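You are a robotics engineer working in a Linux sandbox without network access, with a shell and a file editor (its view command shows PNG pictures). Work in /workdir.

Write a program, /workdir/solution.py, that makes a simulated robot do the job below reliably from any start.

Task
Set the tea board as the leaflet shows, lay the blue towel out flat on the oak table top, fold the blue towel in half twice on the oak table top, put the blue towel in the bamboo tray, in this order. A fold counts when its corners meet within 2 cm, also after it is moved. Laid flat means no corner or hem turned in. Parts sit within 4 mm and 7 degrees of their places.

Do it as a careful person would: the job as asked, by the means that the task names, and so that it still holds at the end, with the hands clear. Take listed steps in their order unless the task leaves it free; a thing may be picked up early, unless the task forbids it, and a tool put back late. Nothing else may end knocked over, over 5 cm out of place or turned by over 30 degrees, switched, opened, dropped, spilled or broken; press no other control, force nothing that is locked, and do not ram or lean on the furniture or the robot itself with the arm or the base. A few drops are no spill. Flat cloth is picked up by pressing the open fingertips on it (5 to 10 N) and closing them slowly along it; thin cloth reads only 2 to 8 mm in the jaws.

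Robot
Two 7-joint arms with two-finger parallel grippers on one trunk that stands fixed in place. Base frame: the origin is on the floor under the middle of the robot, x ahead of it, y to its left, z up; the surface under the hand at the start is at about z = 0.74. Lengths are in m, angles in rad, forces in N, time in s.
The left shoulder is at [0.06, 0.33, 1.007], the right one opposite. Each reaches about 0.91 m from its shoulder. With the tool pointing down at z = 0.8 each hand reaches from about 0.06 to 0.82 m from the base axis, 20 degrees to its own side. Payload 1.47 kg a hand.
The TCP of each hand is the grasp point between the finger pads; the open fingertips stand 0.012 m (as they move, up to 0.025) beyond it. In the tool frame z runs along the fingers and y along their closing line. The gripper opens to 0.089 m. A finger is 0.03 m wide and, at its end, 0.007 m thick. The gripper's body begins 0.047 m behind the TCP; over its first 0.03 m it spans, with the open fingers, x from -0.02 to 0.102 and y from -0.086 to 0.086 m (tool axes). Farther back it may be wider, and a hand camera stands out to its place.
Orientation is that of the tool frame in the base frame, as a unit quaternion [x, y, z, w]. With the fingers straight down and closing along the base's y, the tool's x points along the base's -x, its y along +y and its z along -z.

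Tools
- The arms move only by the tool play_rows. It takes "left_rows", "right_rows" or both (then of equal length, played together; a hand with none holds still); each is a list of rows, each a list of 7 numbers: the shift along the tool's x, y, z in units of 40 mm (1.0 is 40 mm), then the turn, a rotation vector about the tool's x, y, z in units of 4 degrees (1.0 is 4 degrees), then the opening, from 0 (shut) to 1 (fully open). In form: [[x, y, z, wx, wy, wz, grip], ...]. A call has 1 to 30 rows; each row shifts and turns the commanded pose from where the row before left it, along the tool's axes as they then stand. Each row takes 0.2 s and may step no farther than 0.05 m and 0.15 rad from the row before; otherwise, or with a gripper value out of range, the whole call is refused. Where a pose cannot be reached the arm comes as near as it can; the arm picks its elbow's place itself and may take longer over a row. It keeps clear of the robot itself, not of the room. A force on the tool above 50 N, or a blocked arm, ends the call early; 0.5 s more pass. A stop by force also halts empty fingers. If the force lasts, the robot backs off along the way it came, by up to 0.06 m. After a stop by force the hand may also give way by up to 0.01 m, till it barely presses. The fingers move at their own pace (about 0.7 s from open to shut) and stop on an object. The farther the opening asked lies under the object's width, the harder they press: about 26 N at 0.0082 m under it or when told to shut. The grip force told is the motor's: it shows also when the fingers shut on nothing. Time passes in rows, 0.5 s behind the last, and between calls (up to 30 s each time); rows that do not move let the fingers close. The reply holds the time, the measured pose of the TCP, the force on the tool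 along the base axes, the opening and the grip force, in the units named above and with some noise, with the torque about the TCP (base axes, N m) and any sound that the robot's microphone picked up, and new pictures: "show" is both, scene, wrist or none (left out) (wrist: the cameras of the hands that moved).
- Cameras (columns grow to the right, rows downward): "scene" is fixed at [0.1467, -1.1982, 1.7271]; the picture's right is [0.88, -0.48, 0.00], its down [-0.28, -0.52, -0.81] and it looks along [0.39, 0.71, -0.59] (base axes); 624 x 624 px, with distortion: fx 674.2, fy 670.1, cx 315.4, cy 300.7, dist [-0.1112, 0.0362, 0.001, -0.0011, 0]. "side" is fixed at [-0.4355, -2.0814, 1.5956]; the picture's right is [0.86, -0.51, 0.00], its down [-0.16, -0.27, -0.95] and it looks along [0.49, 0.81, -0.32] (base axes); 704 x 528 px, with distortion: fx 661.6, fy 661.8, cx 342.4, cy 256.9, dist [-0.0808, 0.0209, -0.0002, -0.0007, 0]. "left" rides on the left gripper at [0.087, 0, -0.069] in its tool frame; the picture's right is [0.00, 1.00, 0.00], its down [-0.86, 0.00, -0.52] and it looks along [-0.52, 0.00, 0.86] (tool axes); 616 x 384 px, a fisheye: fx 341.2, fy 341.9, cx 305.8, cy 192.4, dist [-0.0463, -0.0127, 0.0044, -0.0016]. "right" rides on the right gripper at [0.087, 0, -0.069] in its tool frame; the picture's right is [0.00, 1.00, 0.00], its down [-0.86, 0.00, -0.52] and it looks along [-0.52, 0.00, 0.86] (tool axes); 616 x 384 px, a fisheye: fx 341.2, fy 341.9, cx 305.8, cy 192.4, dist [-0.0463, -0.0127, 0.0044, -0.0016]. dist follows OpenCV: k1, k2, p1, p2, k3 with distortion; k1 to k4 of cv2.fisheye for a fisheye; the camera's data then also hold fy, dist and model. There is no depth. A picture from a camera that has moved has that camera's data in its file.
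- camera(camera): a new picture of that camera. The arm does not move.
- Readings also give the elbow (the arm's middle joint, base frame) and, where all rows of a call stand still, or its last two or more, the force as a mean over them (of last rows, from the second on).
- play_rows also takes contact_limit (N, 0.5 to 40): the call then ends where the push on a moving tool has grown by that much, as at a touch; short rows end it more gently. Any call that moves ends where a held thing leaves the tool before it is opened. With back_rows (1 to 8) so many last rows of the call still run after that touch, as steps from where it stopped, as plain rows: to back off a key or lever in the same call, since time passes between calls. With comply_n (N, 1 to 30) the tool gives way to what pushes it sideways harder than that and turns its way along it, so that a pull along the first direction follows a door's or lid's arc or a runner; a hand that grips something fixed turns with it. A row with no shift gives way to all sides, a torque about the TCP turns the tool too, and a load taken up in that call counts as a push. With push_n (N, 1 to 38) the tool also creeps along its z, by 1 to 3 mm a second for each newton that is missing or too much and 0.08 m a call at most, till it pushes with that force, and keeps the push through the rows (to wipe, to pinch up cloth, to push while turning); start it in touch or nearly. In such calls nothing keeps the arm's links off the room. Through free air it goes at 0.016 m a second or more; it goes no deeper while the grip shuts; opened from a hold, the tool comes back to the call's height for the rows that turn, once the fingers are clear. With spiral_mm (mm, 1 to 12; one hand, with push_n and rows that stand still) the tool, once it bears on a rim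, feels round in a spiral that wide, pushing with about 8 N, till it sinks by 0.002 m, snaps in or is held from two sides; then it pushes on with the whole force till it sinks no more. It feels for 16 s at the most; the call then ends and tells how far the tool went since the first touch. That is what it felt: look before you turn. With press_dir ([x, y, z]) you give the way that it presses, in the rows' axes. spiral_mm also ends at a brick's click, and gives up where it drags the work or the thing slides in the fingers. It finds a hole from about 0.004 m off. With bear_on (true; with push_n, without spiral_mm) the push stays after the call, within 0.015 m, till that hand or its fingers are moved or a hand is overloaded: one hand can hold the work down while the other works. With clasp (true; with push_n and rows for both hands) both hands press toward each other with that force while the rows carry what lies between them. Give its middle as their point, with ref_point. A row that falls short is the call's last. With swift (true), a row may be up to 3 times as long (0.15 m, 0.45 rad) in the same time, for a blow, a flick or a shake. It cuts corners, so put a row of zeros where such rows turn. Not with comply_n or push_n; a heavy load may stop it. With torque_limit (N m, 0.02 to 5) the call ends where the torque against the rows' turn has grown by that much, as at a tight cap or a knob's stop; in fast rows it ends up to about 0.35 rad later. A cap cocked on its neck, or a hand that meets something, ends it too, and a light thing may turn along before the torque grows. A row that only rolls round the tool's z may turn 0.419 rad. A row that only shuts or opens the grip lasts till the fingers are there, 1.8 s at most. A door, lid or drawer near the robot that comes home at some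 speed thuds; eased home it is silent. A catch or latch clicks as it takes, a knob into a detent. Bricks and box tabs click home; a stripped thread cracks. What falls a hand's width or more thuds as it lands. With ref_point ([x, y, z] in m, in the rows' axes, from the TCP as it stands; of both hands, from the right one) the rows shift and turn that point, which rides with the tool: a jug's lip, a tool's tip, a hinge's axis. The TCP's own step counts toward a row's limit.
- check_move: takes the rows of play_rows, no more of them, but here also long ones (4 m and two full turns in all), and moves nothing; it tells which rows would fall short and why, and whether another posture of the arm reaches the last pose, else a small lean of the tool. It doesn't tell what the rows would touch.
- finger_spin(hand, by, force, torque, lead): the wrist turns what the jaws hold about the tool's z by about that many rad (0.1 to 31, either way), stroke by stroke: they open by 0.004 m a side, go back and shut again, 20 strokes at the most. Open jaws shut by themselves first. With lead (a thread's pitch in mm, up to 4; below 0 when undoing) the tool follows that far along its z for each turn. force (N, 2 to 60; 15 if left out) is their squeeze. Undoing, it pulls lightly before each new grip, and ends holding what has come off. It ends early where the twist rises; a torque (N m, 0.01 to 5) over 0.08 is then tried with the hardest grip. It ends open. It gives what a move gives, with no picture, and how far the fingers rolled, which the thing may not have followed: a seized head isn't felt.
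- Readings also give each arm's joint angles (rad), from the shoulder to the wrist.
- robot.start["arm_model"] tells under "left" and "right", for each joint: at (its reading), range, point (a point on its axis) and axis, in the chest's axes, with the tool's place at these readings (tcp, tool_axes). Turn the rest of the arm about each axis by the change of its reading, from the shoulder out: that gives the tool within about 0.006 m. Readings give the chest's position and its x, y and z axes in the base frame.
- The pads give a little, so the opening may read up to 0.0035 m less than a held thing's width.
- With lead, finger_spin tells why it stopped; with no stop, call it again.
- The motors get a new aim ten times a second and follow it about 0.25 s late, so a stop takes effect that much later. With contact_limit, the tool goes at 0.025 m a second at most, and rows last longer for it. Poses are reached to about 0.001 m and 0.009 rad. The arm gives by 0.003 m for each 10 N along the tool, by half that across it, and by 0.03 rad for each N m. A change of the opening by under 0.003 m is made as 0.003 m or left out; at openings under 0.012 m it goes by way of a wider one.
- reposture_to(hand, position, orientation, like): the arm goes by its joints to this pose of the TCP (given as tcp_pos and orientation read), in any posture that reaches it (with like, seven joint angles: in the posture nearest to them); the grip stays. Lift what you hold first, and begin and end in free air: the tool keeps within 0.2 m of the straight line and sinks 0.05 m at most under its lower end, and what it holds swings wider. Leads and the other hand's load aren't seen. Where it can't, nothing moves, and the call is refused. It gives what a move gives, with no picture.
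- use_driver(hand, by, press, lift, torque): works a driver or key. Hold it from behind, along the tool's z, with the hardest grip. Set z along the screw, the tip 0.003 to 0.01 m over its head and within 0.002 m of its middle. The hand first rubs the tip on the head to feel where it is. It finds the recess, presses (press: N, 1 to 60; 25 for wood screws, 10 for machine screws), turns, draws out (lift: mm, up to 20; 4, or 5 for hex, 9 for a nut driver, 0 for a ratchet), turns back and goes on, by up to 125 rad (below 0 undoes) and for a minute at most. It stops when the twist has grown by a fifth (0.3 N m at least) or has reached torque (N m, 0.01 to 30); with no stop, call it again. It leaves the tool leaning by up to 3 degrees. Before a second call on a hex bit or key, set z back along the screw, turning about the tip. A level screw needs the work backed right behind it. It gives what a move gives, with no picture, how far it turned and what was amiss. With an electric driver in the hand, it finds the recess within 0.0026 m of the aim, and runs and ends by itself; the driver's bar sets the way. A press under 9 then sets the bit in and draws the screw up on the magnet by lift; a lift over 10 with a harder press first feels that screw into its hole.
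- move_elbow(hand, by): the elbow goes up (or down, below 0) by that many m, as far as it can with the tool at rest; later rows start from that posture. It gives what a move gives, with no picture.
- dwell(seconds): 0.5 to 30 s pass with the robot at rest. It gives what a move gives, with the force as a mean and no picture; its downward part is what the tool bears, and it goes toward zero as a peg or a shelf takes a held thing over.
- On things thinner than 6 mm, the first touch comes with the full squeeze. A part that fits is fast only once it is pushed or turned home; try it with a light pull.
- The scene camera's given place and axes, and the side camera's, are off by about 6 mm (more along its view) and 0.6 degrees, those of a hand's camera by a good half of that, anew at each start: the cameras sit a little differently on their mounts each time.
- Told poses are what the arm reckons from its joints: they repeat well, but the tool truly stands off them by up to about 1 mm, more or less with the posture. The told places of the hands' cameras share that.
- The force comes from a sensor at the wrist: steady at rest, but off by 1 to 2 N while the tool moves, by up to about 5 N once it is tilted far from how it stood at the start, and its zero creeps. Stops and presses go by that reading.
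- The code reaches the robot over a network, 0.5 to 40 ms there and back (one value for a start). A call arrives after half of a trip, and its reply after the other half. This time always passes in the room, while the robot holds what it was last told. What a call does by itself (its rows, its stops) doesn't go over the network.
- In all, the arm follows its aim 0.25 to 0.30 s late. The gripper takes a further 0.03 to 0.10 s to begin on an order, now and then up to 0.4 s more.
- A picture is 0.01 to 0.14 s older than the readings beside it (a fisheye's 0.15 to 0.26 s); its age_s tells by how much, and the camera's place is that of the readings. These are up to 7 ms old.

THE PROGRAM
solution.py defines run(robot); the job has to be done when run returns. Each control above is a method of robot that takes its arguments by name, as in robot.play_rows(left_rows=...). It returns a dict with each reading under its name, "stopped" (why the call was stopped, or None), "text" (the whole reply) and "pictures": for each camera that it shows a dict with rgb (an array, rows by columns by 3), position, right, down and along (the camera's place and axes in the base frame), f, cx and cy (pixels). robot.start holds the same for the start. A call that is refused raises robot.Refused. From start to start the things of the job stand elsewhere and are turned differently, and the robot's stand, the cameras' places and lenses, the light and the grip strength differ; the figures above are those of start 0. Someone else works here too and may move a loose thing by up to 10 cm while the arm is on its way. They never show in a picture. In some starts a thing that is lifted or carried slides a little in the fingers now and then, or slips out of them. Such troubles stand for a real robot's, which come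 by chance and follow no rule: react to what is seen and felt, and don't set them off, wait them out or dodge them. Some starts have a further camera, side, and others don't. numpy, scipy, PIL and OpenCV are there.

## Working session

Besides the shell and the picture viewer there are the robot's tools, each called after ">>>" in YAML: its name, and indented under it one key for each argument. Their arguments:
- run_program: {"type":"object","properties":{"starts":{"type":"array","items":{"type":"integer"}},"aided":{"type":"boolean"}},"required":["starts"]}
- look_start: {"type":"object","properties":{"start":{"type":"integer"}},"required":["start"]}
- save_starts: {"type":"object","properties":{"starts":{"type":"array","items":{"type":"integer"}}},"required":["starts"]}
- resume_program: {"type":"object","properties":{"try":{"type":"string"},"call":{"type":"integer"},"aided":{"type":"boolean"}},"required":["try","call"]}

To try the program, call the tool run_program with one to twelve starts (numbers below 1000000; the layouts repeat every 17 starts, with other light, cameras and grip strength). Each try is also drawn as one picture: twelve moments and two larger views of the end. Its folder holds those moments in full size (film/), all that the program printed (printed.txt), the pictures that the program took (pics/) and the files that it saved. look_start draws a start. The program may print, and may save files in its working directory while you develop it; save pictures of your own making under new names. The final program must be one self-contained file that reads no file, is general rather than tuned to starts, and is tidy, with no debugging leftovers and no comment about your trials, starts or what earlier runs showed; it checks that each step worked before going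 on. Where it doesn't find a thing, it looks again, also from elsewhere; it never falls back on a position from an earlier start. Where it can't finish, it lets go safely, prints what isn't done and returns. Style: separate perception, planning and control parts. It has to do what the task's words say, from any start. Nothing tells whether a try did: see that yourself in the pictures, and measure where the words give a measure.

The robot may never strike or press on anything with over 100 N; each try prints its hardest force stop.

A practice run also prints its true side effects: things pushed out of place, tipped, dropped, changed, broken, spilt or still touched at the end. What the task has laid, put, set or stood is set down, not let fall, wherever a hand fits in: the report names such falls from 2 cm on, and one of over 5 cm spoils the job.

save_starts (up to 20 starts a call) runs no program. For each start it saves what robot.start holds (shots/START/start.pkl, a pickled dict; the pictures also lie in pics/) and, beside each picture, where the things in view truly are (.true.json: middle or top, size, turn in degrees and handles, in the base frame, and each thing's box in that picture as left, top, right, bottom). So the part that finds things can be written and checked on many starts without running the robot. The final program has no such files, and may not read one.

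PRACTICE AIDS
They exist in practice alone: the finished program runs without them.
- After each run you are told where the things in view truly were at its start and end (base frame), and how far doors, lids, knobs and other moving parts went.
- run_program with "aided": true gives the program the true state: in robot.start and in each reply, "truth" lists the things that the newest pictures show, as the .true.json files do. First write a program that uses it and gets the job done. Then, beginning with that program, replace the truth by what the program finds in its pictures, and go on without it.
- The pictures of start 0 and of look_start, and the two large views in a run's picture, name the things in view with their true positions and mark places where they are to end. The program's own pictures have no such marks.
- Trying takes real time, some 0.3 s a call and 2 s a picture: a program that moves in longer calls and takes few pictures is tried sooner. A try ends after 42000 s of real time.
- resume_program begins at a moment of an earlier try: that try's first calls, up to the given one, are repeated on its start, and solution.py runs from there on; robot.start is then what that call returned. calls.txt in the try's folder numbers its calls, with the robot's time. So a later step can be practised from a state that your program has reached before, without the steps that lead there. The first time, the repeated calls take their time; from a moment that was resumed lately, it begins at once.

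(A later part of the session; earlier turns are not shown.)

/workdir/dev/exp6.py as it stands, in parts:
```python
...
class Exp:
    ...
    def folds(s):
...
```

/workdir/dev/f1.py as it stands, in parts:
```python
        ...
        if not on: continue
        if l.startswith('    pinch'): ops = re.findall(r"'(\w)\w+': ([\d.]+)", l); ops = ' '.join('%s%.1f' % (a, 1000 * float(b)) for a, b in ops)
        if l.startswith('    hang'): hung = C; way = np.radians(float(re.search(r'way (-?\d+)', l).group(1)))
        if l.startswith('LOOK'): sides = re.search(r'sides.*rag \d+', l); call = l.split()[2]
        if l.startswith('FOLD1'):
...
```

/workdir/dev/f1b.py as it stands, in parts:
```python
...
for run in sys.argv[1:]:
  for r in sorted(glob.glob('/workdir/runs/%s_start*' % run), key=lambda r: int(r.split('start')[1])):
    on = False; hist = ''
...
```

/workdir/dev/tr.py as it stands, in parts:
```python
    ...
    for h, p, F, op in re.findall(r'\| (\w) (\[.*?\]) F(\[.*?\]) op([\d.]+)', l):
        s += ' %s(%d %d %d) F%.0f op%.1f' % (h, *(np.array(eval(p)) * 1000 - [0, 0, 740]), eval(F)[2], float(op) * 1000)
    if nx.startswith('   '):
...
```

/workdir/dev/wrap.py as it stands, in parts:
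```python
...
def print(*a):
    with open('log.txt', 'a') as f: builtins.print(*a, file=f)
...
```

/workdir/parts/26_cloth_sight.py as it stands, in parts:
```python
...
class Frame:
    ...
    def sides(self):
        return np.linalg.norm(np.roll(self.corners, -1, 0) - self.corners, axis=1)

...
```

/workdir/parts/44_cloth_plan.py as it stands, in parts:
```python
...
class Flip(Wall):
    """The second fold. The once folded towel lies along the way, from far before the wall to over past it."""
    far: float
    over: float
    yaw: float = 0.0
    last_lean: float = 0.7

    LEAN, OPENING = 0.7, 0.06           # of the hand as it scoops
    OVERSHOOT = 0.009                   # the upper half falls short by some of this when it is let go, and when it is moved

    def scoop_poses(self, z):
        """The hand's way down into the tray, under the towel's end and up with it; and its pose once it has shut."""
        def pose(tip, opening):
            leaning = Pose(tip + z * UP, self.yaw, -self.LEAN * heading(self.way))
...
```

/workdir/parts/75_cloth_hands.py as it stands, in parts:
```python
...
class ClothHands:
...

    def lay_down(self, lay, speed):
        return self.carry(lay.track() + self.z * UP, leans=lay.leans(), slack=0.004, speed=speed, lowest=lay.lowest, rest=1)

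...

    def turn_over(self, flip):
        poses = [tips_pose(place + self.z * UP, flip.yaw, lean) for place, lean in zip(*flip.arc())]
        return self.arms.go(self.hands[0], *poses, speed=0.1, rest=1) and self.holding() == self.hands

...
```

>>> run_program:
  starts: [1615,1633,1651,1669,1688,1707,1725,1744,1762,1781,1799,1817]
  aided: true

```text
start 1615: the program ran to its end; ended at 542 s after 289 calls; force stops 0; side effects: none; picture: runs/038_start1615/film.png
truly, at the start (base frame, m): tea board middle [0.66, -0.407, 0.748], turned -89.0 degrees; clay teapot middle [0.502, -0.495, 0.772], turned 179.0 degrees; tea infuser middle [0.403, -0.421, 0.759], turned -100.0 degrees; teapot lid middle [0.495, -0.362, 0.756], turned -91.0 degrees; tea cup middle [0.496, -0.182, 0.76], turned 107.0 degrees; tea cup middle [0.408, -0.296, 0.76], turned 3.0 degrees; tea cup middle [0.609, -0.19, 0.76], turned 135.0 degrees; tea cup middle [0.499, -0.28, 0.76], turned -60.0 degrees; blue towel middle [0.584, -0.027, 0.759], its own corners [[0.627, 0.016, 0.748], [0.61, -0.097, 0.741], [0.575, -0.031, 0.787], [0.605, 0.104, 0.741]], 29% lying open; oak table top top [0.665, -0.09, 0.74], turned -90.0 degrees; cloth tray top [0.48, 0.26, 0.745], turned -90.0 degrees; bamboo tray middle [0.48, 0.26, 0.751], turned -90.0 degrees
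truly, at the end (base frame, m): tea board middle [0.66, -0.407, 0.748], turned -89.0 degrees; clay teapot middle [0.66, -0.339, 0.784], turned -90.0 degrees; tea infuser middle [0.661, -0.34, 0.799], turned -108.0 degrees; teapot lid middle [0.661, -0.34, 0.827], turned -91.0 degrees; tea cup middle [0.625, -0.431, 0.772], turned 103.0 degrees; tea cup middle [0.626, -0.496, 0.772], turned 3.0 degrees; tea cup middle [0.695, -0.427, 0.776], turned 141.0 degrees; tea cup middle [0.698, -0.496, 0.772], turned -59.0 degrees; blue towel middle [0.475, 0.27, 0.75], its own corners [[0.4, 0.208, 0.754], [0.398, 0.205, 0.749], [0.4, 0.198, 0.747], [0.403, 0.214, 0.755]], 25% lying open; oak table top top [0.665, -0.09, 0.74], turned -90.0 degrees; cloth tray top [0.48, 0.264, 0.745], turned -90.0 degrees; bamboo tray middle [0.48, 0.264, 0.751], turned -90.0 degrees

start 1633: the program ran to its end; ended at 531 s after 279 calls; force stops 0; side effects: none; picture: runs/038_start1633/film.png
truly, at the start (base frame, m): tea board middle [0.586, -0.259, 0.748], turned -88.0 degrees; clay teapot middle [0.46, -0.466, 0.772], turned 97.0 degrees; tea infuser middle [0.346, -0.331, 0.759], turned -95.0 degrees; teapot lid middle [0.444, -0.339, 0.756], turned -156.0 degrees; tea cup middle [0.362, -0.011, 0.76], turned 138.0 degrees; tea cup middle [0.393, -0.112, 0.76], turned -116.0 degrees; tea cup middle [0.362, -0.211, 0.76], turned 48.0 degrees; tea cup middle [0.447, -0.191, 0.76], turned -73.0 degrees; blue towel middle [0.537, 0.049, 0.759], its own corners [[0.562, 0.103, 0.744], [0.569, -0.014, 0.741], [0.537, 0.038, 0.794], [0.508, 0.179, 0.741]], 26% lying open; oak table top top [0.615, -0.04, 0.74], turned -90.0 degrees; cloth tray top [0.43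, 0.31, 0.745], turned -90.0 degrees; bamboo tray middle [0.43, 0.31, 0.751], turned -90.0 degrees; tea set leaflet middle [0.819, -0.229, 0.873], turned -91.0 degrees
truly, at the end (base frame, m): tea board middle [0.586, -0.259, 0.748], turned -88.0 degrees; clay teapot middle [0.584, -0.191, 0.784], turned -89.0 degrees; tea infuser middle [0.584, -0.192, 0.799], turned -95.0 degrees; teapot lid middle [0.584, -0.192, 0.827], turned -156.0 degrees; tea cup middle [0.551, -0.282, 0.772], turned 119.0 degrees; tea cup middle [0.552, -0.349, 0.772], turned -115.0 degrees; tea cup middle [0.622, -0.28, 0.772], turned 48.0 degrees; tea cup middle [0.624, -0.346, 0.772], turned -73.0 degrees; blue towel middle [0.633, 0.052, 0.745], its own corners [[0.572, -0.097, 0.746], [0.584, 0.193, 0.743], [0.581, 0.194, 0.741], [0.573, -0.098, 0.744]], 48% lying open; oak table top top [0.615, -0.04, 0.74], turned -90.0 degrees; cloth tray top [0.43, 0.31, 0.745], turned -90.0 degrees; tea set leaflet middle [0.819, -0.229, 0.873], turned -91.0 degrees; bamboo tray middle [0.43, 0.31, 0.751], turned -90.0 degrees

start 1651: the program ran to its end; ended at 542 s after 287 calls; force stops 0; side effects: none; picture: runs/038_start1651/film.png
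truly, at the start (base frame, m): tea board middle [0.482, -0.299, 0.748], turned -89.0 degrees; clay teapot middle [0.297, -0.469, 0.772], turned -54.0 degrees; tea infuser middle [0.273, -0.253, 0.759], turned -122.0 degrees; teapot lid middle [0.305, -0.344, 0.756], turned -88.0 degrees; tea cup middle [0.198, -0.107, 0.76], turned -62.0 degrees; tea cup middle [0.443, -0.119, 0.76], turned 63.0 degrees; tea cup middle [0.278, -0.062, 0.76], turned 103.0 degrees; tea cup middle [0.342, -0.154, 0.76], turned -90.0 degrees; blue towel middle [0.38, 0.051, 0.759], its own corners [[0.415, 0.106, 0.749], [0.419, -0.016, 0.741], [0.364, -0.002, 0.757], [0.368, 0.187, 0.741]], 29% lying open; oak table top top [0.515, -0.04, 0.74], turned -90.0 degrees; cloth tray top [0.33, 0.31, 0.745], turned -90.0 degrees; bamboo tray middle [0.33, 0.31, 0.751], turned -90.0 degrees; tea set leaflet middle [0.707, -0.315, 0.873], turned -94.0 degrees
truly, at the end (base frame, m): tea board middle [0.482, -0.299, 0.748], turned -89.0 degrees; clay teapot middle [0.48, -0.23, 0.784], turned -89.0 degrees; tea infuser middle [0.481, -0.23, 0.799], turned -125.0 degrees; teapot lid middle [0.482, -0.229, 0.827], turned -88.0 degrees; tea cup middle [0.446, -0.322, 0.772], turned -93.0 degrees; tea cup middle [0.52, -0.385, 0.772], turned 62.0 degrees; tea cup middle [0.447, -0.388, 0.772], turned 104.0 degrees; tea cup middle [0.518, -0.321, 0.772], turned -91.0 degrees; blue towel middle [0.292, -0.002, 0.752], its own corners [[0.224, -0.122, 0.75], [0.246, 0.136, 0.743], [0.28, -0.111, 0.741], [0.272, -0.006, 0.75]], 32% lying open; oak table top top [0.515, -0.04, 0.74], turned -90.0 degrees; cloth tray top [0.33, 0.31, 0.745], turned -90.0 degrees; bamboo tray middle [0.33, 0.31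, 0.751], turned -90.0 degrees

start 1669: the program ran to its end; ended at 546 s after 286 calls; force stops 0; side effects: none; picture: runs/038_start1669/film.png
truly, at the start (base frame, m): tea board middle [0.496, -0.085, 0.748], turned -96.0 degrees; clay teapot middle [0.285, -0.304, 0.772], turned 166.0 degrees; tea infuser middle [0.239, -0.102, 0.759], turned -87.0 degrees; teapot lid middle [0.353, -0.17, 0.756], turned -90.0 degrees; tea cup middle [0.267, 0.137, 0.76], turned 170.0 degrees; tea cup middle [0.346, 0.078, 0.76], turned -9.0 degrees; tea cup middle [0.355, -0.008, 0.76], turned -114.0 degrees; tea cup middle [0.318, -0.087, 0.76], turned 75.0 degrees; blue towel middle [0.343, 0.173, 0.758], its own corners [[0.382, 0.219, 0.743], [0.368, 0.099, 0.741], [0.351, 0.193, 0.782], [0.334, 0.307, 0.741]], 24% lying open; oak table top top [0.515, 0.11, 0.74], turned -90.0 degrees; cloth tray top [0.33, 0.46, 0.745], turned -90.0 degrees; bamboo tray middle [0.33, 0.46, 0.751], turned -90.0 degrees; tea set leaflet middle [0.703, -0.134, 0.873], turned -90.0 degrees
truly, at the end (base frame, m): tea board middle [0.496, -0.085, 0.748], turned -96.0 degrees; clay teapot middle [0.503, -0.016, 0.784], turned -97.0 degrees; tea infuser middle [0.504, -0.017, 0.799], turned -83.0 degrees; teapot lid middle [0.504, -0.017, 0.827], turned -90.0 degrees; tea cup middle [0.451, -0.169, 0.772], turned 179.0 degrees; tea cup middle [0.459, -0.103, 0.772], turned 81.0 degrees; tea cup middle [0.529, -0.111, 0.772], turned -114.0 degrees; tea cup middle [0.524, -0.176, 0.772], turned 76.0 degrees; blue towel middle [0.314, 0.18, 0.747], its own corners [[0.253, 0.031, 0.743], [0.211, 0.313, 0.741], [0.431, 0.255, 0.741], [0.269, 0.058, 0.741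]], 51% lying open; oak table top top [0.515, 0.11, 0.74], turned -90.0 degrees; cloth tray top [0.33, 0.46, 0.745], turned -90.0 degrees; bamboo tray middle [0.33, 0.46, 0.751], turned -90.0 degrees

start 1688: the program ran to its end; ended at 515 s after 290 calls; force stops 0; side effects: none; picture: runs/038_start1688/film.png
truly, at the start (base frame, m): tea board middle [0.508, -0.208, 0.748], turned -89.0 degrees; clay teapot middle [0.331, -0.415, 0.772], turned -112.0 degrees; tea infuser middle [0.248, -0.252, 0.759], turned -52.0 degrees; teapot lid middle [0.305, -0.147, 0.756], turned 81.0 degrees; tea cup middle [0.213, -0.045, 0.76], turned 28.0 degrees; tea cup middle [0.328, -0.036, 0.76], turned -83.0 degrees; tea cup middle [0.35, -0.261, 0.76], turned -89.0 degrees; tea cup middle [0.427, -0.02, 0.76], turned -134.0 degrees; blue towel middle [0.429, 0.145, 0.757], its own corners [[0.466, 0.195, 0.745], [0.459, 0.072, 0.741], [0.281, 0.133, 0.741], [0.445, 0.275, 0.741]], 34% lying open; oak table top top [0.515, 0.06, 0.74], turned -90.0 degrees; cloth tray top [0.33, 0.41, 0.745], turned -90.0 degrees; tea set leaflet middle [0.714, -0.14, 0.873], turned -89.0 degrees; bamboo tray middle [0.33, 0.41, 0.751], turned -90.0 degrees
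truly, at the end (base frame, m): tea board middle [0.508, -0.208, 0.748], turned -89.0 degrees; clay teapot middle [0.507, -0.14, 0.784], turned -90.0 degrees; tea infuser middle [0.508, -0.141, 0.799], turned -65.0 degrees; teapot lid middle [0.509, -0.14, 0.827], turned 81.0 degrees; tea cup middle [0.473, -0.231, 0.772], turned -2.0 degrees; tea cup middle [0.473, -0.297, 0.772], turned -82.0 degrees; tea cup middle [0.546, -0.297, 0.772], turned -90.0 degrees; tea cup middle [0.545, -0.23, 0.772], turned -154.0 degrees; blue towel middle [0.329, 0.421, 0.75], its own corners [[0.258, 0.352, 0.756], [0.262, 0.355, 0.749], [0.257, 0.357, 0.753], [0.259, 0.353, 0.754]], 25% lying open; oak table top top [0.515, 0.06, 0.74], turned -90.0 degrees; cloth tray top [0.33, 0.41, 0.745], turned -90.0 degrees; bamboo tray middle [0.33, 0.41, 0.751], turned -90.0 degrees

start 1707: the program ran to its end; ended at 516 s after 289 calls; force stops 0; side effects: none; picture: runs/038_start1707/film.png
truly, at the start (base frame, m): tea board middle [0.548, -0.185, 0.748], turned 84.0 degrees; clay teapot middle [0.433, -0.428, 0.772], turned -95.0 degrees; tea infuser middle [0.282, -0.295, 0.759], turned -90.0 degrees; teapot lid middle [0.404, -0.273, 0.756], turned -83.0 degrees; tea cup middle [0.297, -0.121, 0.76], turned 78.0 degrees; tea cup middle [0.393, -0.166, 0.76], turned -152.0 degrees; tea cup middle [0.397, -0.062, 0.76], turned 172.0 degrees; tea cup middle [0.299, -0.034, 0.76], turned -117.0 degrees; blue towel middle [0.482, 0.111, 0.76], its own corners [[0.505, 0.163, 0.748], [0.51, 0.045, 0.741], [0.487, 0.119, 0.788], [0.483, 0.235, 0.741]], 24% lying open; oak table top top [0.565, 0.01, 0.74], turned -90.0 degrees; cloth tray top [0.38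, 0.36, 0.745], turned -90.0 degrees; bamboo tray middle [0.38, 0.36, 0.751], turned -90.0 degrees; tea set leaflet middle [0.766, -0.234, 0.873], turned -90.0 degrees
truly, at the end (base frame, m): tea board middle [0.548, -0.185, 0.748], turned 84.0 degrees; clay teapot middle [0.541, -0.252, 0.784], turned 85.0 degrees; tea infuser middle [0.54, -0.253, 0.799], turned -86.0 degrees; teapot lid middle [0.54, -0.253, 0.827], turned -83.0 degrees; tea cup middle [0.521, -0.094, 0.772], turned 79.0 degrees; tea cup middle [0.586, -0.168, 0.772], turned -152.0 degrees; tea cup middle [0.593, -0.102, 0.772], turned 171.0 degrees; tea cup middle [0.514, -0.159, 0.772], turned -117.0 degrees; blue towel middle [0.477, 0.111, 0.747], its own corners [[0.49, -0.076, 0.761], [0.425, 0.185, 0.742], [0.549, 0.294, 0.75], [0.344, 0.103, 0.741]], 54% lying open; oak table top top [0.565, 0.01, 0.74], turned -90.0 degrees; cloth tray top [0.38, 0.36, 0.745], turned -90.0 degrees; bamboo tray middle [0.38, 0.36, 0.751], turned -90.0 degrees

start 1725: the program ran to its end; ended at 492 s after 259 calls; force stops 0; side effects: none; picture: runs/038_start1725/film.png
truly, at the start (base frame, m): tea board middle [0.548, -0.4, 0.748], turned 90.0 degrees; clay teapot middle [0.337, -0.476, 0.772], turned -87.0 degrees; tea infuser middle [0.294, -0.276, 0.759], turned -92.0 degrees; teapot lid middle [0.436, -0.595, 0.756], turned 72.0 degrees; tea cup middle [0.452, -0.138, 0.76], turned -83.0 degrees; tea cup middle [0.377, -0.127, 0.76], turned -66.0 degrees; tea cup middle [0.299, -0.184, 0.76], turned 99.0 degrees; tea cup middle [0.401, -0.312, 0.76], turned 42.0 degrees; blue towel middle [0.433, 0.002, 0.76], its own corners [[0.466, 0.054, 0.746], [0.467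, -0.063, 0.741], [0.454, -0.002, 0.799], [0.426, 0.123, 0.742]], 24% lying open; oak table top top [0.565, -0.09, 0.74], turned -90.0 degrees; cloth tray top [0.38, 0.26, 0.745], turned -90.0 degrees; tea set leaflet middle [0.748, -0.289, 0.873], turned -91.0 degrees; bamboo tray middle [0.38, 0.26, 0.751], turned -90.0 degrees
truly, at the end (base frame, m): tea board middle [0.548, -0.4, 0.748], turned 90.0 degrees; clay teapot middle [0.547, -0.468, 0.784], turned 90.0 degrees; tea infuser middle [0.547, -0.469, 0.799], turned -95.0 degrees; teapot lid middle [0.547, -0.469, 0.827], turned 72.0 degrees; tea cup middle [0.584, -0.379, 0.772], turned -83.0 degrees; tea cup middle [0.512, -0.312, 0.772], turned -65.0 degrees; tea cup middle [0.512, -0.378, 0.772], turned 98.0 degrees; tea cup middle [0.585, -0.313, 0.772], turned 42.0 degrees; blue towel middle [0.603, -0.058, 0.748], its own corners [[0.436, -0.001, 0.747], [0.68, 0.122, 0.741], [0.602, -0.079, 0.742], [0.574, -0.202, 0.745]], 64% lying open; oak table top top [0.565, -0.09, 0.74], turned -90.0 degrees; cloth tray top [0.38, 0.26, 0.745], turned -90.0 degrees; tea set leaflet middle [0.753, -0.291, 0.873], turned -92.0 degrees; bamboo tray middle [0.38, 0.26, 0.751], turned -90.0 degrees

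start 1744: the program ran to its end; ended at 536 s after 285 calls; force stops 0; side effects: none; picture: runs/038_start1744/film.png
truly, at the start (base frame, m): tea board middle [0.555, -0.304, 0.748], turned -86.0 degrees; clay teapot middle [0.37, -0.434, 0.772], turned 88.0 degrees; tea infuser middle [0.328, -0.306, 0.759], turned -113.0 degrees; teapot lid middle [0.319, 0.04, 0.756], turned 77.0 degrees; tea cup middle [0.302, -0.123, 0.76], turned -64.0 degrees; tea cup middle [0.528, -0.071, 0.76], turned 135.0 degrees; tea cup middle [0.282, -0.202, 0.76], turned -83.0 degrees; tea cup middle [0.388, -0.216, 0.76], turned -105.0 degrees; blue towel middle [0.456, 0.087, 0.758], its own corners [[0.495, 0.136, 0.748], [0.493, 0.02, 0.741], [0.335, 0.015, 0.751], [0.443, 0.21, 0.741]], 34% lying open; oak table top top [0.565, 0.01, 0.74], turned -90.0 degrees; cloth tray top [0.38, 0.36, 0.745], turned -90.0 degrees; bamboo tray middle [0.38, 0.36, 0.751], turned -90.0 degrees; tea set leaflet middle [0.765, -0.234, 0.873], turned -92.0 degrees
truly, at the end (base frame, m): tea board middle [0.555, -0.304, 0.748], turned -86.0 degrees; clay teapot middle [0.549, -0.236, 0.784], turned -91.0 degrees; tea infuser middle [0.549, -0.237, 0.799], turned -114.0 degrees; teapot lid middle [0.549, -0.236, 0.827], turned 76.0 degrees; tea cup middle [0.52, -0.329, 0.772], turned -76.0 degrees; tea cup middle [0.593, -0.324, 0.772], turned 135.0 degrees; tea cup middle [0.524, -0.395, 0.772], turned -84.0 degrees; tea cup middle [0.596, -0.39, 0.772], turned -104.0 degrees; blue towel middle [0.293, -0.024, 0.746], its own corners [[0.256, 0.18, 0.744], [0.393, -0.041, 0.741], [0.339, -0.217, 0.751], [0.301, 0.003, 0.741]], 39% lying open; oak table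 top top [0.565, 0.01, 0.74], turned -90.0 degrees; cloth tray top [0.38, 0.36, 0.745], turned -90.0 degrees; bamboo tray middle [0.38, 0.36, 0.751], turned -90.0 degrees

start 1762: the program ran to its end; ended at 484 s after 260 calls; force stops 0; side effects: none; picture: runs/038_start1762/film.png
truly, at the start (base frame, m): tea board middle [0.5, -0.287, 0.748], turned 97.0 degrees; clay teapot middle [0.281, -0.516, 0.772], turned 70.0 degrees; tea infuser middle [0.239, -0.334, 0.759], turned 85.0 degrees; teapot lid middle [0.354, -0.351, 0.756], turned -90.0 degrees; tea cup middle [0.261, -0.15, 0.76], turned 12.0 degrees; tea cup middle [0.337, -0.133, 0.76], turned -168.0 degrees; tea cup middle [0.262, -0.248, 0.76], turned -119.0 degrees; tea cup middle [0.34, -0.213, 0.76], turned -102.0 degrees; blue towel middle [0.436, 0.038, 0.759], its own corners [[0.464, 0.083, 0.744], [0.454, -0.038, 0.741], [0.412, 0.01, 0.745], [0.437, 0.153, 0.741]], 26% lying open; oak table top top [0.515, -0.04, 0.74], turned -90.0 degrees; cloth tray top [0.33, 0.31, 0.745], turned -90.0 degrees; bamboo tray middle [0.33, 0.31, 0.751], turned -90.0 degrees; tea set leaflet middle [0.715, -0.278, 0.873], turned -90.0 degrees
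truly, at the end (base frame, m): tea board middle [0.5, -0.287, 0.748], turned 97.0 degrees; clay teapot middle [0.509, -0.355, 0.784], turned 97.0 degrees; tea infuser middle [0.509, -0.356, 0.799], turned 85.0 degrees; teapot lid middle [0.509, -0.356, 0.827], turned -91.0 degrees; tea cup middle [0.453, -0.203, 0.772], turned 12.0 degrees; tea cup middle [0.525, -0.195, 0.772], turned -167.0 degrees; tea cup middle [0.461, -0.269, 0.772], turned -119.0 degrees; tea cup middle [0.532, -0.26, 0.772], turned -103.0 degrees; blue towel middle [0.351, 0.037, 0.742], its own corners [[0.507, -0.097, 0.742], [0.219, -0.121, 0.743], [0.19, 0.172, 0.741], [0.484, 0.196, 0.742]], 99% lying open; oak table top top [0.515, -0.04, 0.74], turned -90.0 degrees; cloth tray top [0.33, 0.31, 0.745], turned -90.0 degrees; bamboo tray middle [0.33, 0.31, 0.751], turned -90.0 degrees

start 1781: the program ran to its end; ended at 647 s after 349 calls; force stops 0; side effects: none; picture: runs/038_start1781/film.png
truly, at the start (base frame, m): tea board middle [0.636, -0.327, 0.748], turned -90.0 degrees; clay teapot middle [0.44, -0.492, 0.772], turned 136.0 degrees; tea infuser middle [0.401, -0.34, 0.759], turned -84.0 degrees; teapot lid middle [0.501, -0.28, 0.756], turned -84.0 degrees; tea cup middle [0.411, -0.169, 0.76], turned 63.0 degrees; tea cup middle [0.561, -0.086, 0.76], turned 121.0 degrees; tea cup middle [0.364, -0.246, 0.76], turned -100.0 degrees; tea cup middle [0.489, -0.197, 0.76], turned -83.0 degrees; blue towel middle [0.542, 0.053, 0.757], its own corners [[0.578, 0.115, 0.745], [0.584, -0.014, 0.741], [0.414, -0.001, 0.741], [0.52, 0.179, 0.741]], 31% lying open; oak table top top [0.665, -0.04, 0.74], turned -90.0 degrees; cloth tray top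 [0.48, 0.31, 0.745], turned -90.0 degrees; bamboo tray middle [0.48, 0.31, 0.751], turned -90.0 degrees
truly, at the end (base frame, m): tea board middle [0.636, -0.327, 0.748], turned -90.0 degrees; clay teapot middle [0.636, -0.259, 0.784], turned -90.0 degrees; tea infuser middle [0.638, -0.259, 0.799], turned -87.0 degrees; teapot lid middle [0.638, -0.259, 0.827], turned -85.0 degrees; tea cup middle [0.599, -0.416, 0.772], turned 63.0 degrees; tea cup middle [0.671, -0.416, 0.772], turned 122.0 degrees; tea cup middle [0.601, -0.35, 0.772], turned -100.0 degrees; tea cup middle [0.671, -0.35, 0.772], turned -82.0 degrees; blue towel middle [0.483, 0.31, 0.751], its own corners [[0.406, 0.238, 0.756], [0.436, 0.252, 0.759], [0.418, 0.237, 0.749], [0.411, 0.236, 0.746]], 26% lying open; oak table top top [0.665, -0.04, 0.74], turned -90.0 degrees; cloth tray top [0.48, 0.31, 0.745], turned -90.0 degrees; bamboo tray middle [0.48, 0.31, 0.751], turned -90.0 degrees

start 1799: the program ran to its end; ended at 547 s after 300 calls; force stops 0; side effects: none; picture: runs/038_start1799/film.png
truly, at the start (base frame, m): tea board middle [0.543, -0.286, 0.748], turned -97.0 degrees; clay teapot middle [0.347, -0.382, 0.772], turned -90.0 degrees; tea infuser middle [0.476, -0.091, 0.759], turned 125.0 degrees; teapot lid middle [0.388, -0.274, 0.756], turned -62.0 degrees; tea cup middle [0.343, -0.135, 0.76], turned 107.0 degrees; tea cup middle [0.357, -0.026, 0.76], turned 153.0 degrees; tea cup middle [0.3, -0.286, 0.76], turned -10.0 degrees; tea cup middle [0.381, -0.467, 0.76], turned 6.0 degrees; blue towel middle [0.49, 0.079, 0.757], its own corners [[0.514, 0.137, 0.749], [0.532, 0.014, 0.741], [0.373, 0.009, 0.741], [0.468, 0.205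, 0.741]], 31% lying open; oak table top top [0.565, 0.01, 0.74], turned -90.0 degrees; cloth tray top [0.38, 0.36, 0.745], turned -90.0 degrees; bamboo tray middle [0.38, 0.36, 0.751], turned -90.0 degrees; tea set leaflet middle [0.762, -0.204, 0.873], turned -88.0 degrees
truly, at the end (base frame, m): tea board middle [0.541, -0.287, 0.748], turned -97.0 degrees; clay teapot middle [0.549, -0.22, 0.784], turned -94.0 degrees; tea infuser middle [0.549, -0.22, 0.799], turned 125.0 degrees; teapot lid middle [0.549, -0.22, 0.827], turned -62.0 degrees; tea cup middle [0.502, -0.305, 0.772], turned 107.0 degrees; tea cup middle [0.495, -0.369, 0.772], turned 147.0 degrees; tea cup middle [0.566, -0.378, 0.772], turned -11.0 degrees; tea cup middle [0.574, -0.313, 0.772], turned 6.0 degrees; blue towel middle [0.584, -0.006, 0.749], its own corners [[0.455, 0.075, 0.741], [0.667, 0.142, 0.741], [0.499, -0.048, 0.742], [0.564, -0.108, 0.741]], 47% lying open; oak table top top [0.565, 0.01, 0.74], turned -90.0 degrees; cloth tray top [0.38, 0.36, 0.745], turned -90.0 degrees; tea set leaflet middle [0.762, -0.204, 0.873], turned -88.0 degrees; bamboo tray middle [0.38, 0.36, 0.751], turned -90.0 degrees

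start 1817: the program ran to its end; ended at 480 s after 246 calls; force stops 0; side effects: none; picture: runs/038_start1817/film.png
truly, at the start (base frame, m): tea board middle [0.592, -0.279, 0.748], turned -88.0 degrees; clay teapot middle [0.395, -0.436, 0.772], turned 129.0 degrees; tea infuser middle [0.325, -0.276, 0.759], turned 35.0 degrees; teapot lid middle [0.358, -0.023, 0.756], turned 6.0 degrees; tea cup middle [0.341, -0.115, 0.76], turned -56.0 degrees; tea cup middle [0.59, -0.079, 0.76], turned 81.0 degrees; tea cup middle [0.413, -0.254, 0.76], turned -78.0 degrees; tea cup middle [0.45, -0.08, 0.76], turned 1.0 degrees; blue towel middle [0.551, 0.09, 0.758], its own corners [[0.573, 0.152, 0.746], [0.592, 0.028, 0.741], [0.542, 0.055, 0.744], [0.515, 0.208, 0.741]], 27% lying open; oak table top top [0.615, 0.01, 0.74], turned -90.0 degrees; cloth tray top [0.43, 0.36, 0.745], turned -90.0 degrees; bamboo tray middle [0.43, 0.36, 0.751], turned -90.0 degrees
truly, at the end (base frame, m): tea board middle [0.592, -0.279, 0.748], turned -88.0 degrees; clay teapot middle [0.59, -0.211, 0.784], turned -88.0 degrees; tea infuser middle [0.591, -0.211, 0.799], turned 26.0 degrees; teapot lid middle [0.591, -0.212, 0.827], turned 3.0 degrees; tea cup middle [0.557, -0.303, 0.772], turned -66.0 degrees; tea cup middle [0.631, -0.366, 0.772], turned 81.0 degrees; tea cup middle [0.558, -0.368, 0.772], turned -76.0 degrees; tea cup middle [0.63, -0.3, 0.772], turned -3.0 degrees; blue towel middle [0.572, 0.038, 0.742], its own corners [[0.703, 0.175, 0.75], [0.707, -0.104, 0.741], [0.418, -0.104, 0.741], [0.464, 0.153, 0.741]], 94% lying open; oak table top top [0.615, 0.01, 0.74], turned -90.0 degrees; cloth tray top [0.43, 0.36, 0.745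], turned -90.0 degrees; tea set leaflet middle [0.828, -0.268, 0.873], turned -90.0 degrees; bamboo tray middle [0.43, 0.36, 0.751], turned -90.0 degrees
```

```bash
cd /workdir; python3 dev/sum.py 038 | cut -c1-420; grep -h "^RESULT" runs/038_*/log.txt | cut -c1-220 | grep -v "t0 | cup [0-3].. z0.752 t0 | cup [0-3].. z0.752 t0 | cup [0-3].. z0.752 t0 | cup [0-3].. z0.752 t0"
```

```text
== 1615 [146 a.28] 2 HANGFAIL [159 a.26] 2 [183 a.61] 2 [201 a.98 O g12 r10] s [209 a1.00 O g11 r9] 2 [227 a1.00 F g7 r7] 2 [249 a.52] 
   <FOLD1 True 5.5> [262 a.25] 
   <FOLD2 True 14.5> 1 [282 a.25] 
   <STOWED True 18.1>
== 1633 [126 a.27] 2 [144 a.84] 2 [164 a.96 g20 r22] 2 [182 a.98 F g7 r6] 2 [203 a.51] 
   <FOLD1 True 12.3> [217 a.25] 
   <FOLD2 True 22.3> 1 [237 a.24] 
   <STOWED False 20.0> 1 [263 a.41] 2
== 1651 [121 a.28] 2 [140 a.78] 2 [163 a.89 g8 r8] 2 [182 a.99 O g8 r6] s [191 a1.00 F g6 r5] 2 [212 a.51] 
   <FOLD1 True 33.6> [226 a.25] 
   <FOLD2 False 138.3> 1 [251 a.29] 2 [270 a.30] 2
== 1669 [123 a.24] 2 [142 a.54] 2 [162 a.97 O g9 r7] s [169 a.99 F g5 r4] 2 [190 a.52] 
   <FOLD1 True 14.5> [203 a.25] 
   <FOLD2 True 29.1> 1 [224 a.25] 
   <STOWED True 32.6> 1 [248 a.38] [250 a.38] 2 [270 a.49] 2
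== 1688 [139 a.33] 2 [157 a.89 g31 r23] 2 [176 a.98 O g7 r7] 2 HANGFAIL [189 a.70] 2 [207 a.99 O g12 r10] s [216 a1.00 F g7 r6] 2 [237 a.52] 
   <FOLD1 True 14.0> [250 a.25] 
   <FOLD2 True 9.5> 1 [272 a.25] 
   <STOWED True 8.6>
== 1707 [123 a.22] moved [128 a.22] 2x 1 [146 a.57] 2 [164 a.78] 2 [183 a.99 g8 r5] 2 [201 a1.00 O g8 r5] s [208 a1.01 F g5 r6] 2 [229 a.53] 
   <FOLD1 False 24.8> 1 [245 a.32] 2 HANGFAIL [258 a.24] 2 [278 a.43] 2 HANGFAIL
== 1725 [126 a.23] moved [131 a.23] 2x 1 [146 a.27] moved [151 a.26] 2x 2 [170 a.51] 2 [188 a.92 g6 r33] 2 [206 a1.00 F g6 r5] 2 [228 a.53] 
   <FOLD1 False 31.6> 1 [243 a.47] 2
== 1744 [127 a.33] 2 [145 a.93 g16 r12] 2 [165 a.97 O g11 r15] h [172 a.99 O g8 r6] s [179 a.99 F g6 r4] 2 [201 a.50] 
   <FOLD1 True 4.7> [212 a.50] [223 a.50] [234 a.49] 
   <FOLD2 False 279.1> 1 [250 a.45] 2 [269 a.39] 2
== 1762 [118 a.25] 2 [137 a.83] 2 [158 a.99 O g9 r10] s [167 a.99 F g7 r7] 2 [188 a.52] 
   <FOLD1 False 24.1> 1 [205 a.37] 2 [223 a.45] 2 [241 a.98 O g9 r7] s [248 a.98 O g8 r6] h [255 a1.00 O g8 r7] s
== 1781 [116 a.29] 2 [134 a.79] 2 [152 a.92 g14 r10] 2 [170 a.97 O g6 r13] h [177 a1.00 F g6 r5] 2 [199 a.51] 
   <FOLD1 True 12.3> [213 a.31] 
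   <FOLD2 False 152.4> 1 [237 a.47] 2 [261 a.61] 2 [279 a.97 O g8 r6] h [286 a.99 F g7 r5] 2 [308 a.52] 
   <FOLD1 True 36.0> [321 a.26] 
   <FOLD2 True 34.3> 1 [342 a.25] 
   <STOWED True 33.2>
== 1799 [136 a.30] 2 [155 a.77] 2 [173 a.99 F g4 r5] 2 [194 a.51] 
   <FOLD1 True 21.2> [209 a.25] 
   <FOLD2 True 19.1> 1 [236 a.26] 
   <STOWED True 29.3> [265 a.27] 1x 1 [282 a.41] [284 a.41] 2
== 1817 [120 a.26] 2 HANGFAIL [133 a.36] 2 [153 a.48] 2 [172 a.86 g4 r5] 2 [192 a.98 g28 r20] 2 [212 a.96 g33 r23] 2 [230 a.98 g29 r21] 2
RESULT pot 1.3 z0.752 t0 yaw0 | ser 2.7 z0.780 t0 | lid 2.7 z0.811 t0 | cup 1.3 z0.752 t0 | cup 1.0 z0.752 t0 | cup 2.6 z0.748 t15 | cup 0.7 z0.752 t0 real 813.6157500743866
```

```bash
cd /workdir && cat > dev/folds.py <<'E'
"""numbers of the folds: folds.py RUN"""
import sys, glob, re, numpy as np
for r in sorted(glob.glob('/workdir/runs/%s_start*' % sys.argv[1]), key=lambda r: int(r.split('start')[1])):
    if sys.argv[2:] and r.split('start')[1] not in sys.argv[2:]: continue
    on = False
    for l in open(r + '/log.txt'):
        C = np.array(eval(l[l.rindex('[['):])) * 1000 - [0, 0, 740] if ']]' in l and 'd01' in l else None
        c = lambda: ' '.join('(%d %d %d)' % tuple(np.round(p)) for p in C) + ' T%d' % round(float(l.split('top ')[1].split()[0]) * 1000 - 740) if C is not None else ''
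        if l.startswith('SPREAD'): on = True; print('==', r.split('start')[1], 'flat z', C[:, 2].round().astype(int)); ops = ''
        if not on: continue
        if l.startswith(('    pinch', '    scoop')): ops += ' ' + l.split()[1][0] + '/'.join('%.1f' % (1000 * float(b)) for b in re.findall(r"': ([\d.]+)", l))
        if l.startswith('    come_to'): ops += ' ' + l.split()[1][0] + ' way%d far%d over%d lean%.2f' % tuple(k * float(re.search(n + r'=(?:np.float64\()?([-\d.]+)', l).group(1)) for n, k in (('way', 57.3), ('far', 1000), ('over', 1000), ('last_lean', 1)))
        if l.startswith(('    hang', '    lay_down', '    draw', '    turn_over')) and l.split()[1] == 'False': ops += ' !' + l.split()[0]
        if l.startswith('LOOK'): sides = re.search(r'sides.*rag \d+', l)
        if l.startswith(('FOLD', 'STOW')):
            w = l.split(); print('  ', w[0], w[1][0], w[2], 'c' + w[4], 'mis', w[6], sides and sides.group(0).replace('sides ', '').replace('gaps ', ''), c(), ops); ops = ''
        if l.startswith('LAY'): on = False
E
python3 dev/folds.py 038
```

```text
== 1615 flat z [1 1 2 1]
   FOLD1 T 5.5 c249 mis 10.5 [143 294 150 306] [2 1 1 6] rag 5 (405 187 19) (408 -100 6) (406 -105 5) (407 183 18) T27  T2.4/2.4
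   FOLD2 T 14.5 c262 mis 7.6 [140 147 147 148] [2 4 1 5] rag 3 (410 -104 13) (405 -100 3) (405 -106 2) (412 -102 14) T30  T way90 far264 over23 lean0.50 T2.8
   STOWED T 18.1 c282 mis 6.4 [146 151 141 149] [4 1 3 2] rag 4 (400 208 14) (398 205 9) (400 198 7) (403 214 15) T33  T5.3
== 1633 flat z [8 5 1 1]
   FOLD1 T 12.3 c203 mis 4.6 [143 299 150 300] [1 0 1 6] rag 4 (379 231 15) (379 -48 1) (373 -53 3) (381 233 27) T35  T2.5/2.5
   FOLD2 T 22.3 c217 mis 4.9 [151 149 143 147] [8 1 2 2] rag 6 (383 -59 16) (379 -49 1) (373 -53 1) (392 -63 7) T21  T way89 far264 over22 lean0.70 T2.8
   STOWED F 20.0 c237 mis 12.1 [148 142 145 135] [3 3 2 5] rag 4 (355 253 19) (363 240 6) (357 241 6) (360 243 16) T28  T12.0
== 1651 flat z [11  1  1  1]
   FOLD1 T 33.6 c212 mis 11.7 [298 142 307 150] [ 3 18  4  1] rag 14 (281 223 34) (287 -56 14) (314 -72 2) (278 211 27) T34  T2.4/2.4
   FOLD2 F 138.3 c226 mis 17.9 [130 142 160 159] [15  1  6  6] rag 12 (290 -64 10) (283 -57 12) (314 -74 1) (295 63 4) T31  T way90 far273 over16 lean0.70 T2.0
== 1669 flat z [17  1  1  1]
   FOLD1 T 14.5 c190 mis 8.3 [296 146 303 150] [1 4 1 1] rag 4 (297 374 13) (300 97 1) (298 98 2) (293 379 26) T29  T2.9/2.4
   FOLD2 T 29.1 c203 mis 4.7 [143 146 149 146] [4 2 3 2] rag 4 (300 110 22) (300 96 1) (299 96 3) (320 99 4) T23  T way90 far262 over24 lean0.50 T2.4
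   STOWED T 32.6 c224 mis 3.6 [145 150 144 150] [2 3 2 5] rag 5 (254 407 25) (259 381 6) (258 382 7) (267 394 13) T26  T12.3
== 1688 flat z [1 1 9 1]
   FOLD1 T 14.0 c237 mis 10.5 [293 146 305 151] [1 2 1 1] rag 4 (295 333 18) (309 46 14) (297 48 21) (295 332 20) T28  T2.4/2.4
   FOLD2 T 9.5 c250 mis 2.0 [147 149 146 146] [4 2 2 2] rag 4 (302 42 9) (300 45 3) (294 47 8) (302 42 7) T20  T way89 far264 over22 lean0.70 T2.4
   STOWED T 8.6 c272 mis 7.1 [148 140 143 144] [5 2 5 3] rag 6 (258 352 16) (262 355 9) (257 357 13) (259 353 14) T29  T8.0
== 1707 flat z [ 2  2  1 12]
   FOLD1 F 24.8 c229 mis 12.1 [146 307 152 298] [1 1 1 2] rag 2 (323 -11 3) (331 273 33) (329 277 28) (341 6 1) T39  T2.3/2.3
== 1725 flat z [6 1 1 1]
   FOLD1 F 31.6 c228 mis 14.8 [154 310 146 302] [15  1  1  4] rag 12 (316 171 37) (314 158 27) (337 -117 5) (308 -105 1) T39  T11.2/2.4
== 1744 flat z [1 1 1 1]
   FOLD1 T 4.7 c201 mis 10.3 [143 292 151 285] [2 2 3 2] rag 4 (329 284 8) (324 4 6) (324 4 8) (326 282 11) T27  T2.3/2.3
   FOLD2 F 279.1 c234 mis 144.7 [142 292 152 284] [2 2 3 2] rag 4 (329 283 8) (324 4 6) (324 4 8) (326 282 11) T27  T way89 far259 over16 lean0.70 F0.0 T way89 far259 over17 lean0.70 F0.0 T way89 far259 over17 lean0.70 F0.0
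== 1762 flat z [5 3 1 1]
   FOLD1 F 24.1 c188 mis 13.6 [302 143 309 150] [7 2 0 9] rag 6 (280 -58 9) (278 -41 10) (290 238 31) (273 222 37) T39  T2.3/9.6
== 1781 flat z [11  1  1  8]
   FOLD1 T 12.3 c199 mis 3.7 [145 295 151 293] [2 0 5 2] rag 4 (429 234 9) (427 -47 4) (420 -51 2) (427 236 21) T27  T2.3/2.3
   FOLD2 F 152.4 c213 mis inf None (385 93 2) (427 -47 2) (419 -51 1) (430 -52 15) T32  T way89 far259 over22 lean0.60 T1.9
== 1781 flat z [10  1  1  1]
   FOLD1 T 36.0 c308 mis 6.8 [144 300 154 295] [4 1 1 5] rag 6 (424 239 18) (459 232 23) (433 -43 5) (427 -48 3) T41  T2.3/2.3
   FOLD2 T 34.3 c321 mis 5.1 [148 146 153 150] [1 5 4 9] rag 8 (419 -51 9) (452 -42 11) (430 -44 3) (424 -50 1) T36  T way89 far257 over28 lean0.60 T2.7
   STOWED T 33.2 c342 mis 3.6 [147 148 145 150] [7 5 8 2] rag 7 (406 238 16) (436 252 19) (418 237 9) (411 236 6) T39  T10.6
== 1799 flat z [ 6 13  1  1]
   FOLD1 T 21.2 c194 mis 3.2 [145 297 146 297] [5 2 1 5] rag 6 (335 -13 1) (330 5 11) (331 279 31) (328 276 27) T39  T2.4/2.4
   FOLD2 T 19.1 c209 mis 5.9 [142 146 146 145] [2 5 3 4] rag 3 (335 -13 1) (332 -2 11) (340 -12 18) (333 -7 19) T28  T way91 far263 over21 lean0.70 T2.4
   STOWED T 29.3 c236 mis 8.3 [149 146 144 156] [8 3 3 2] rag 7 (305 283 6) (302 309 16) (304 302 20) (302 308 21) T33  T3.2
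```

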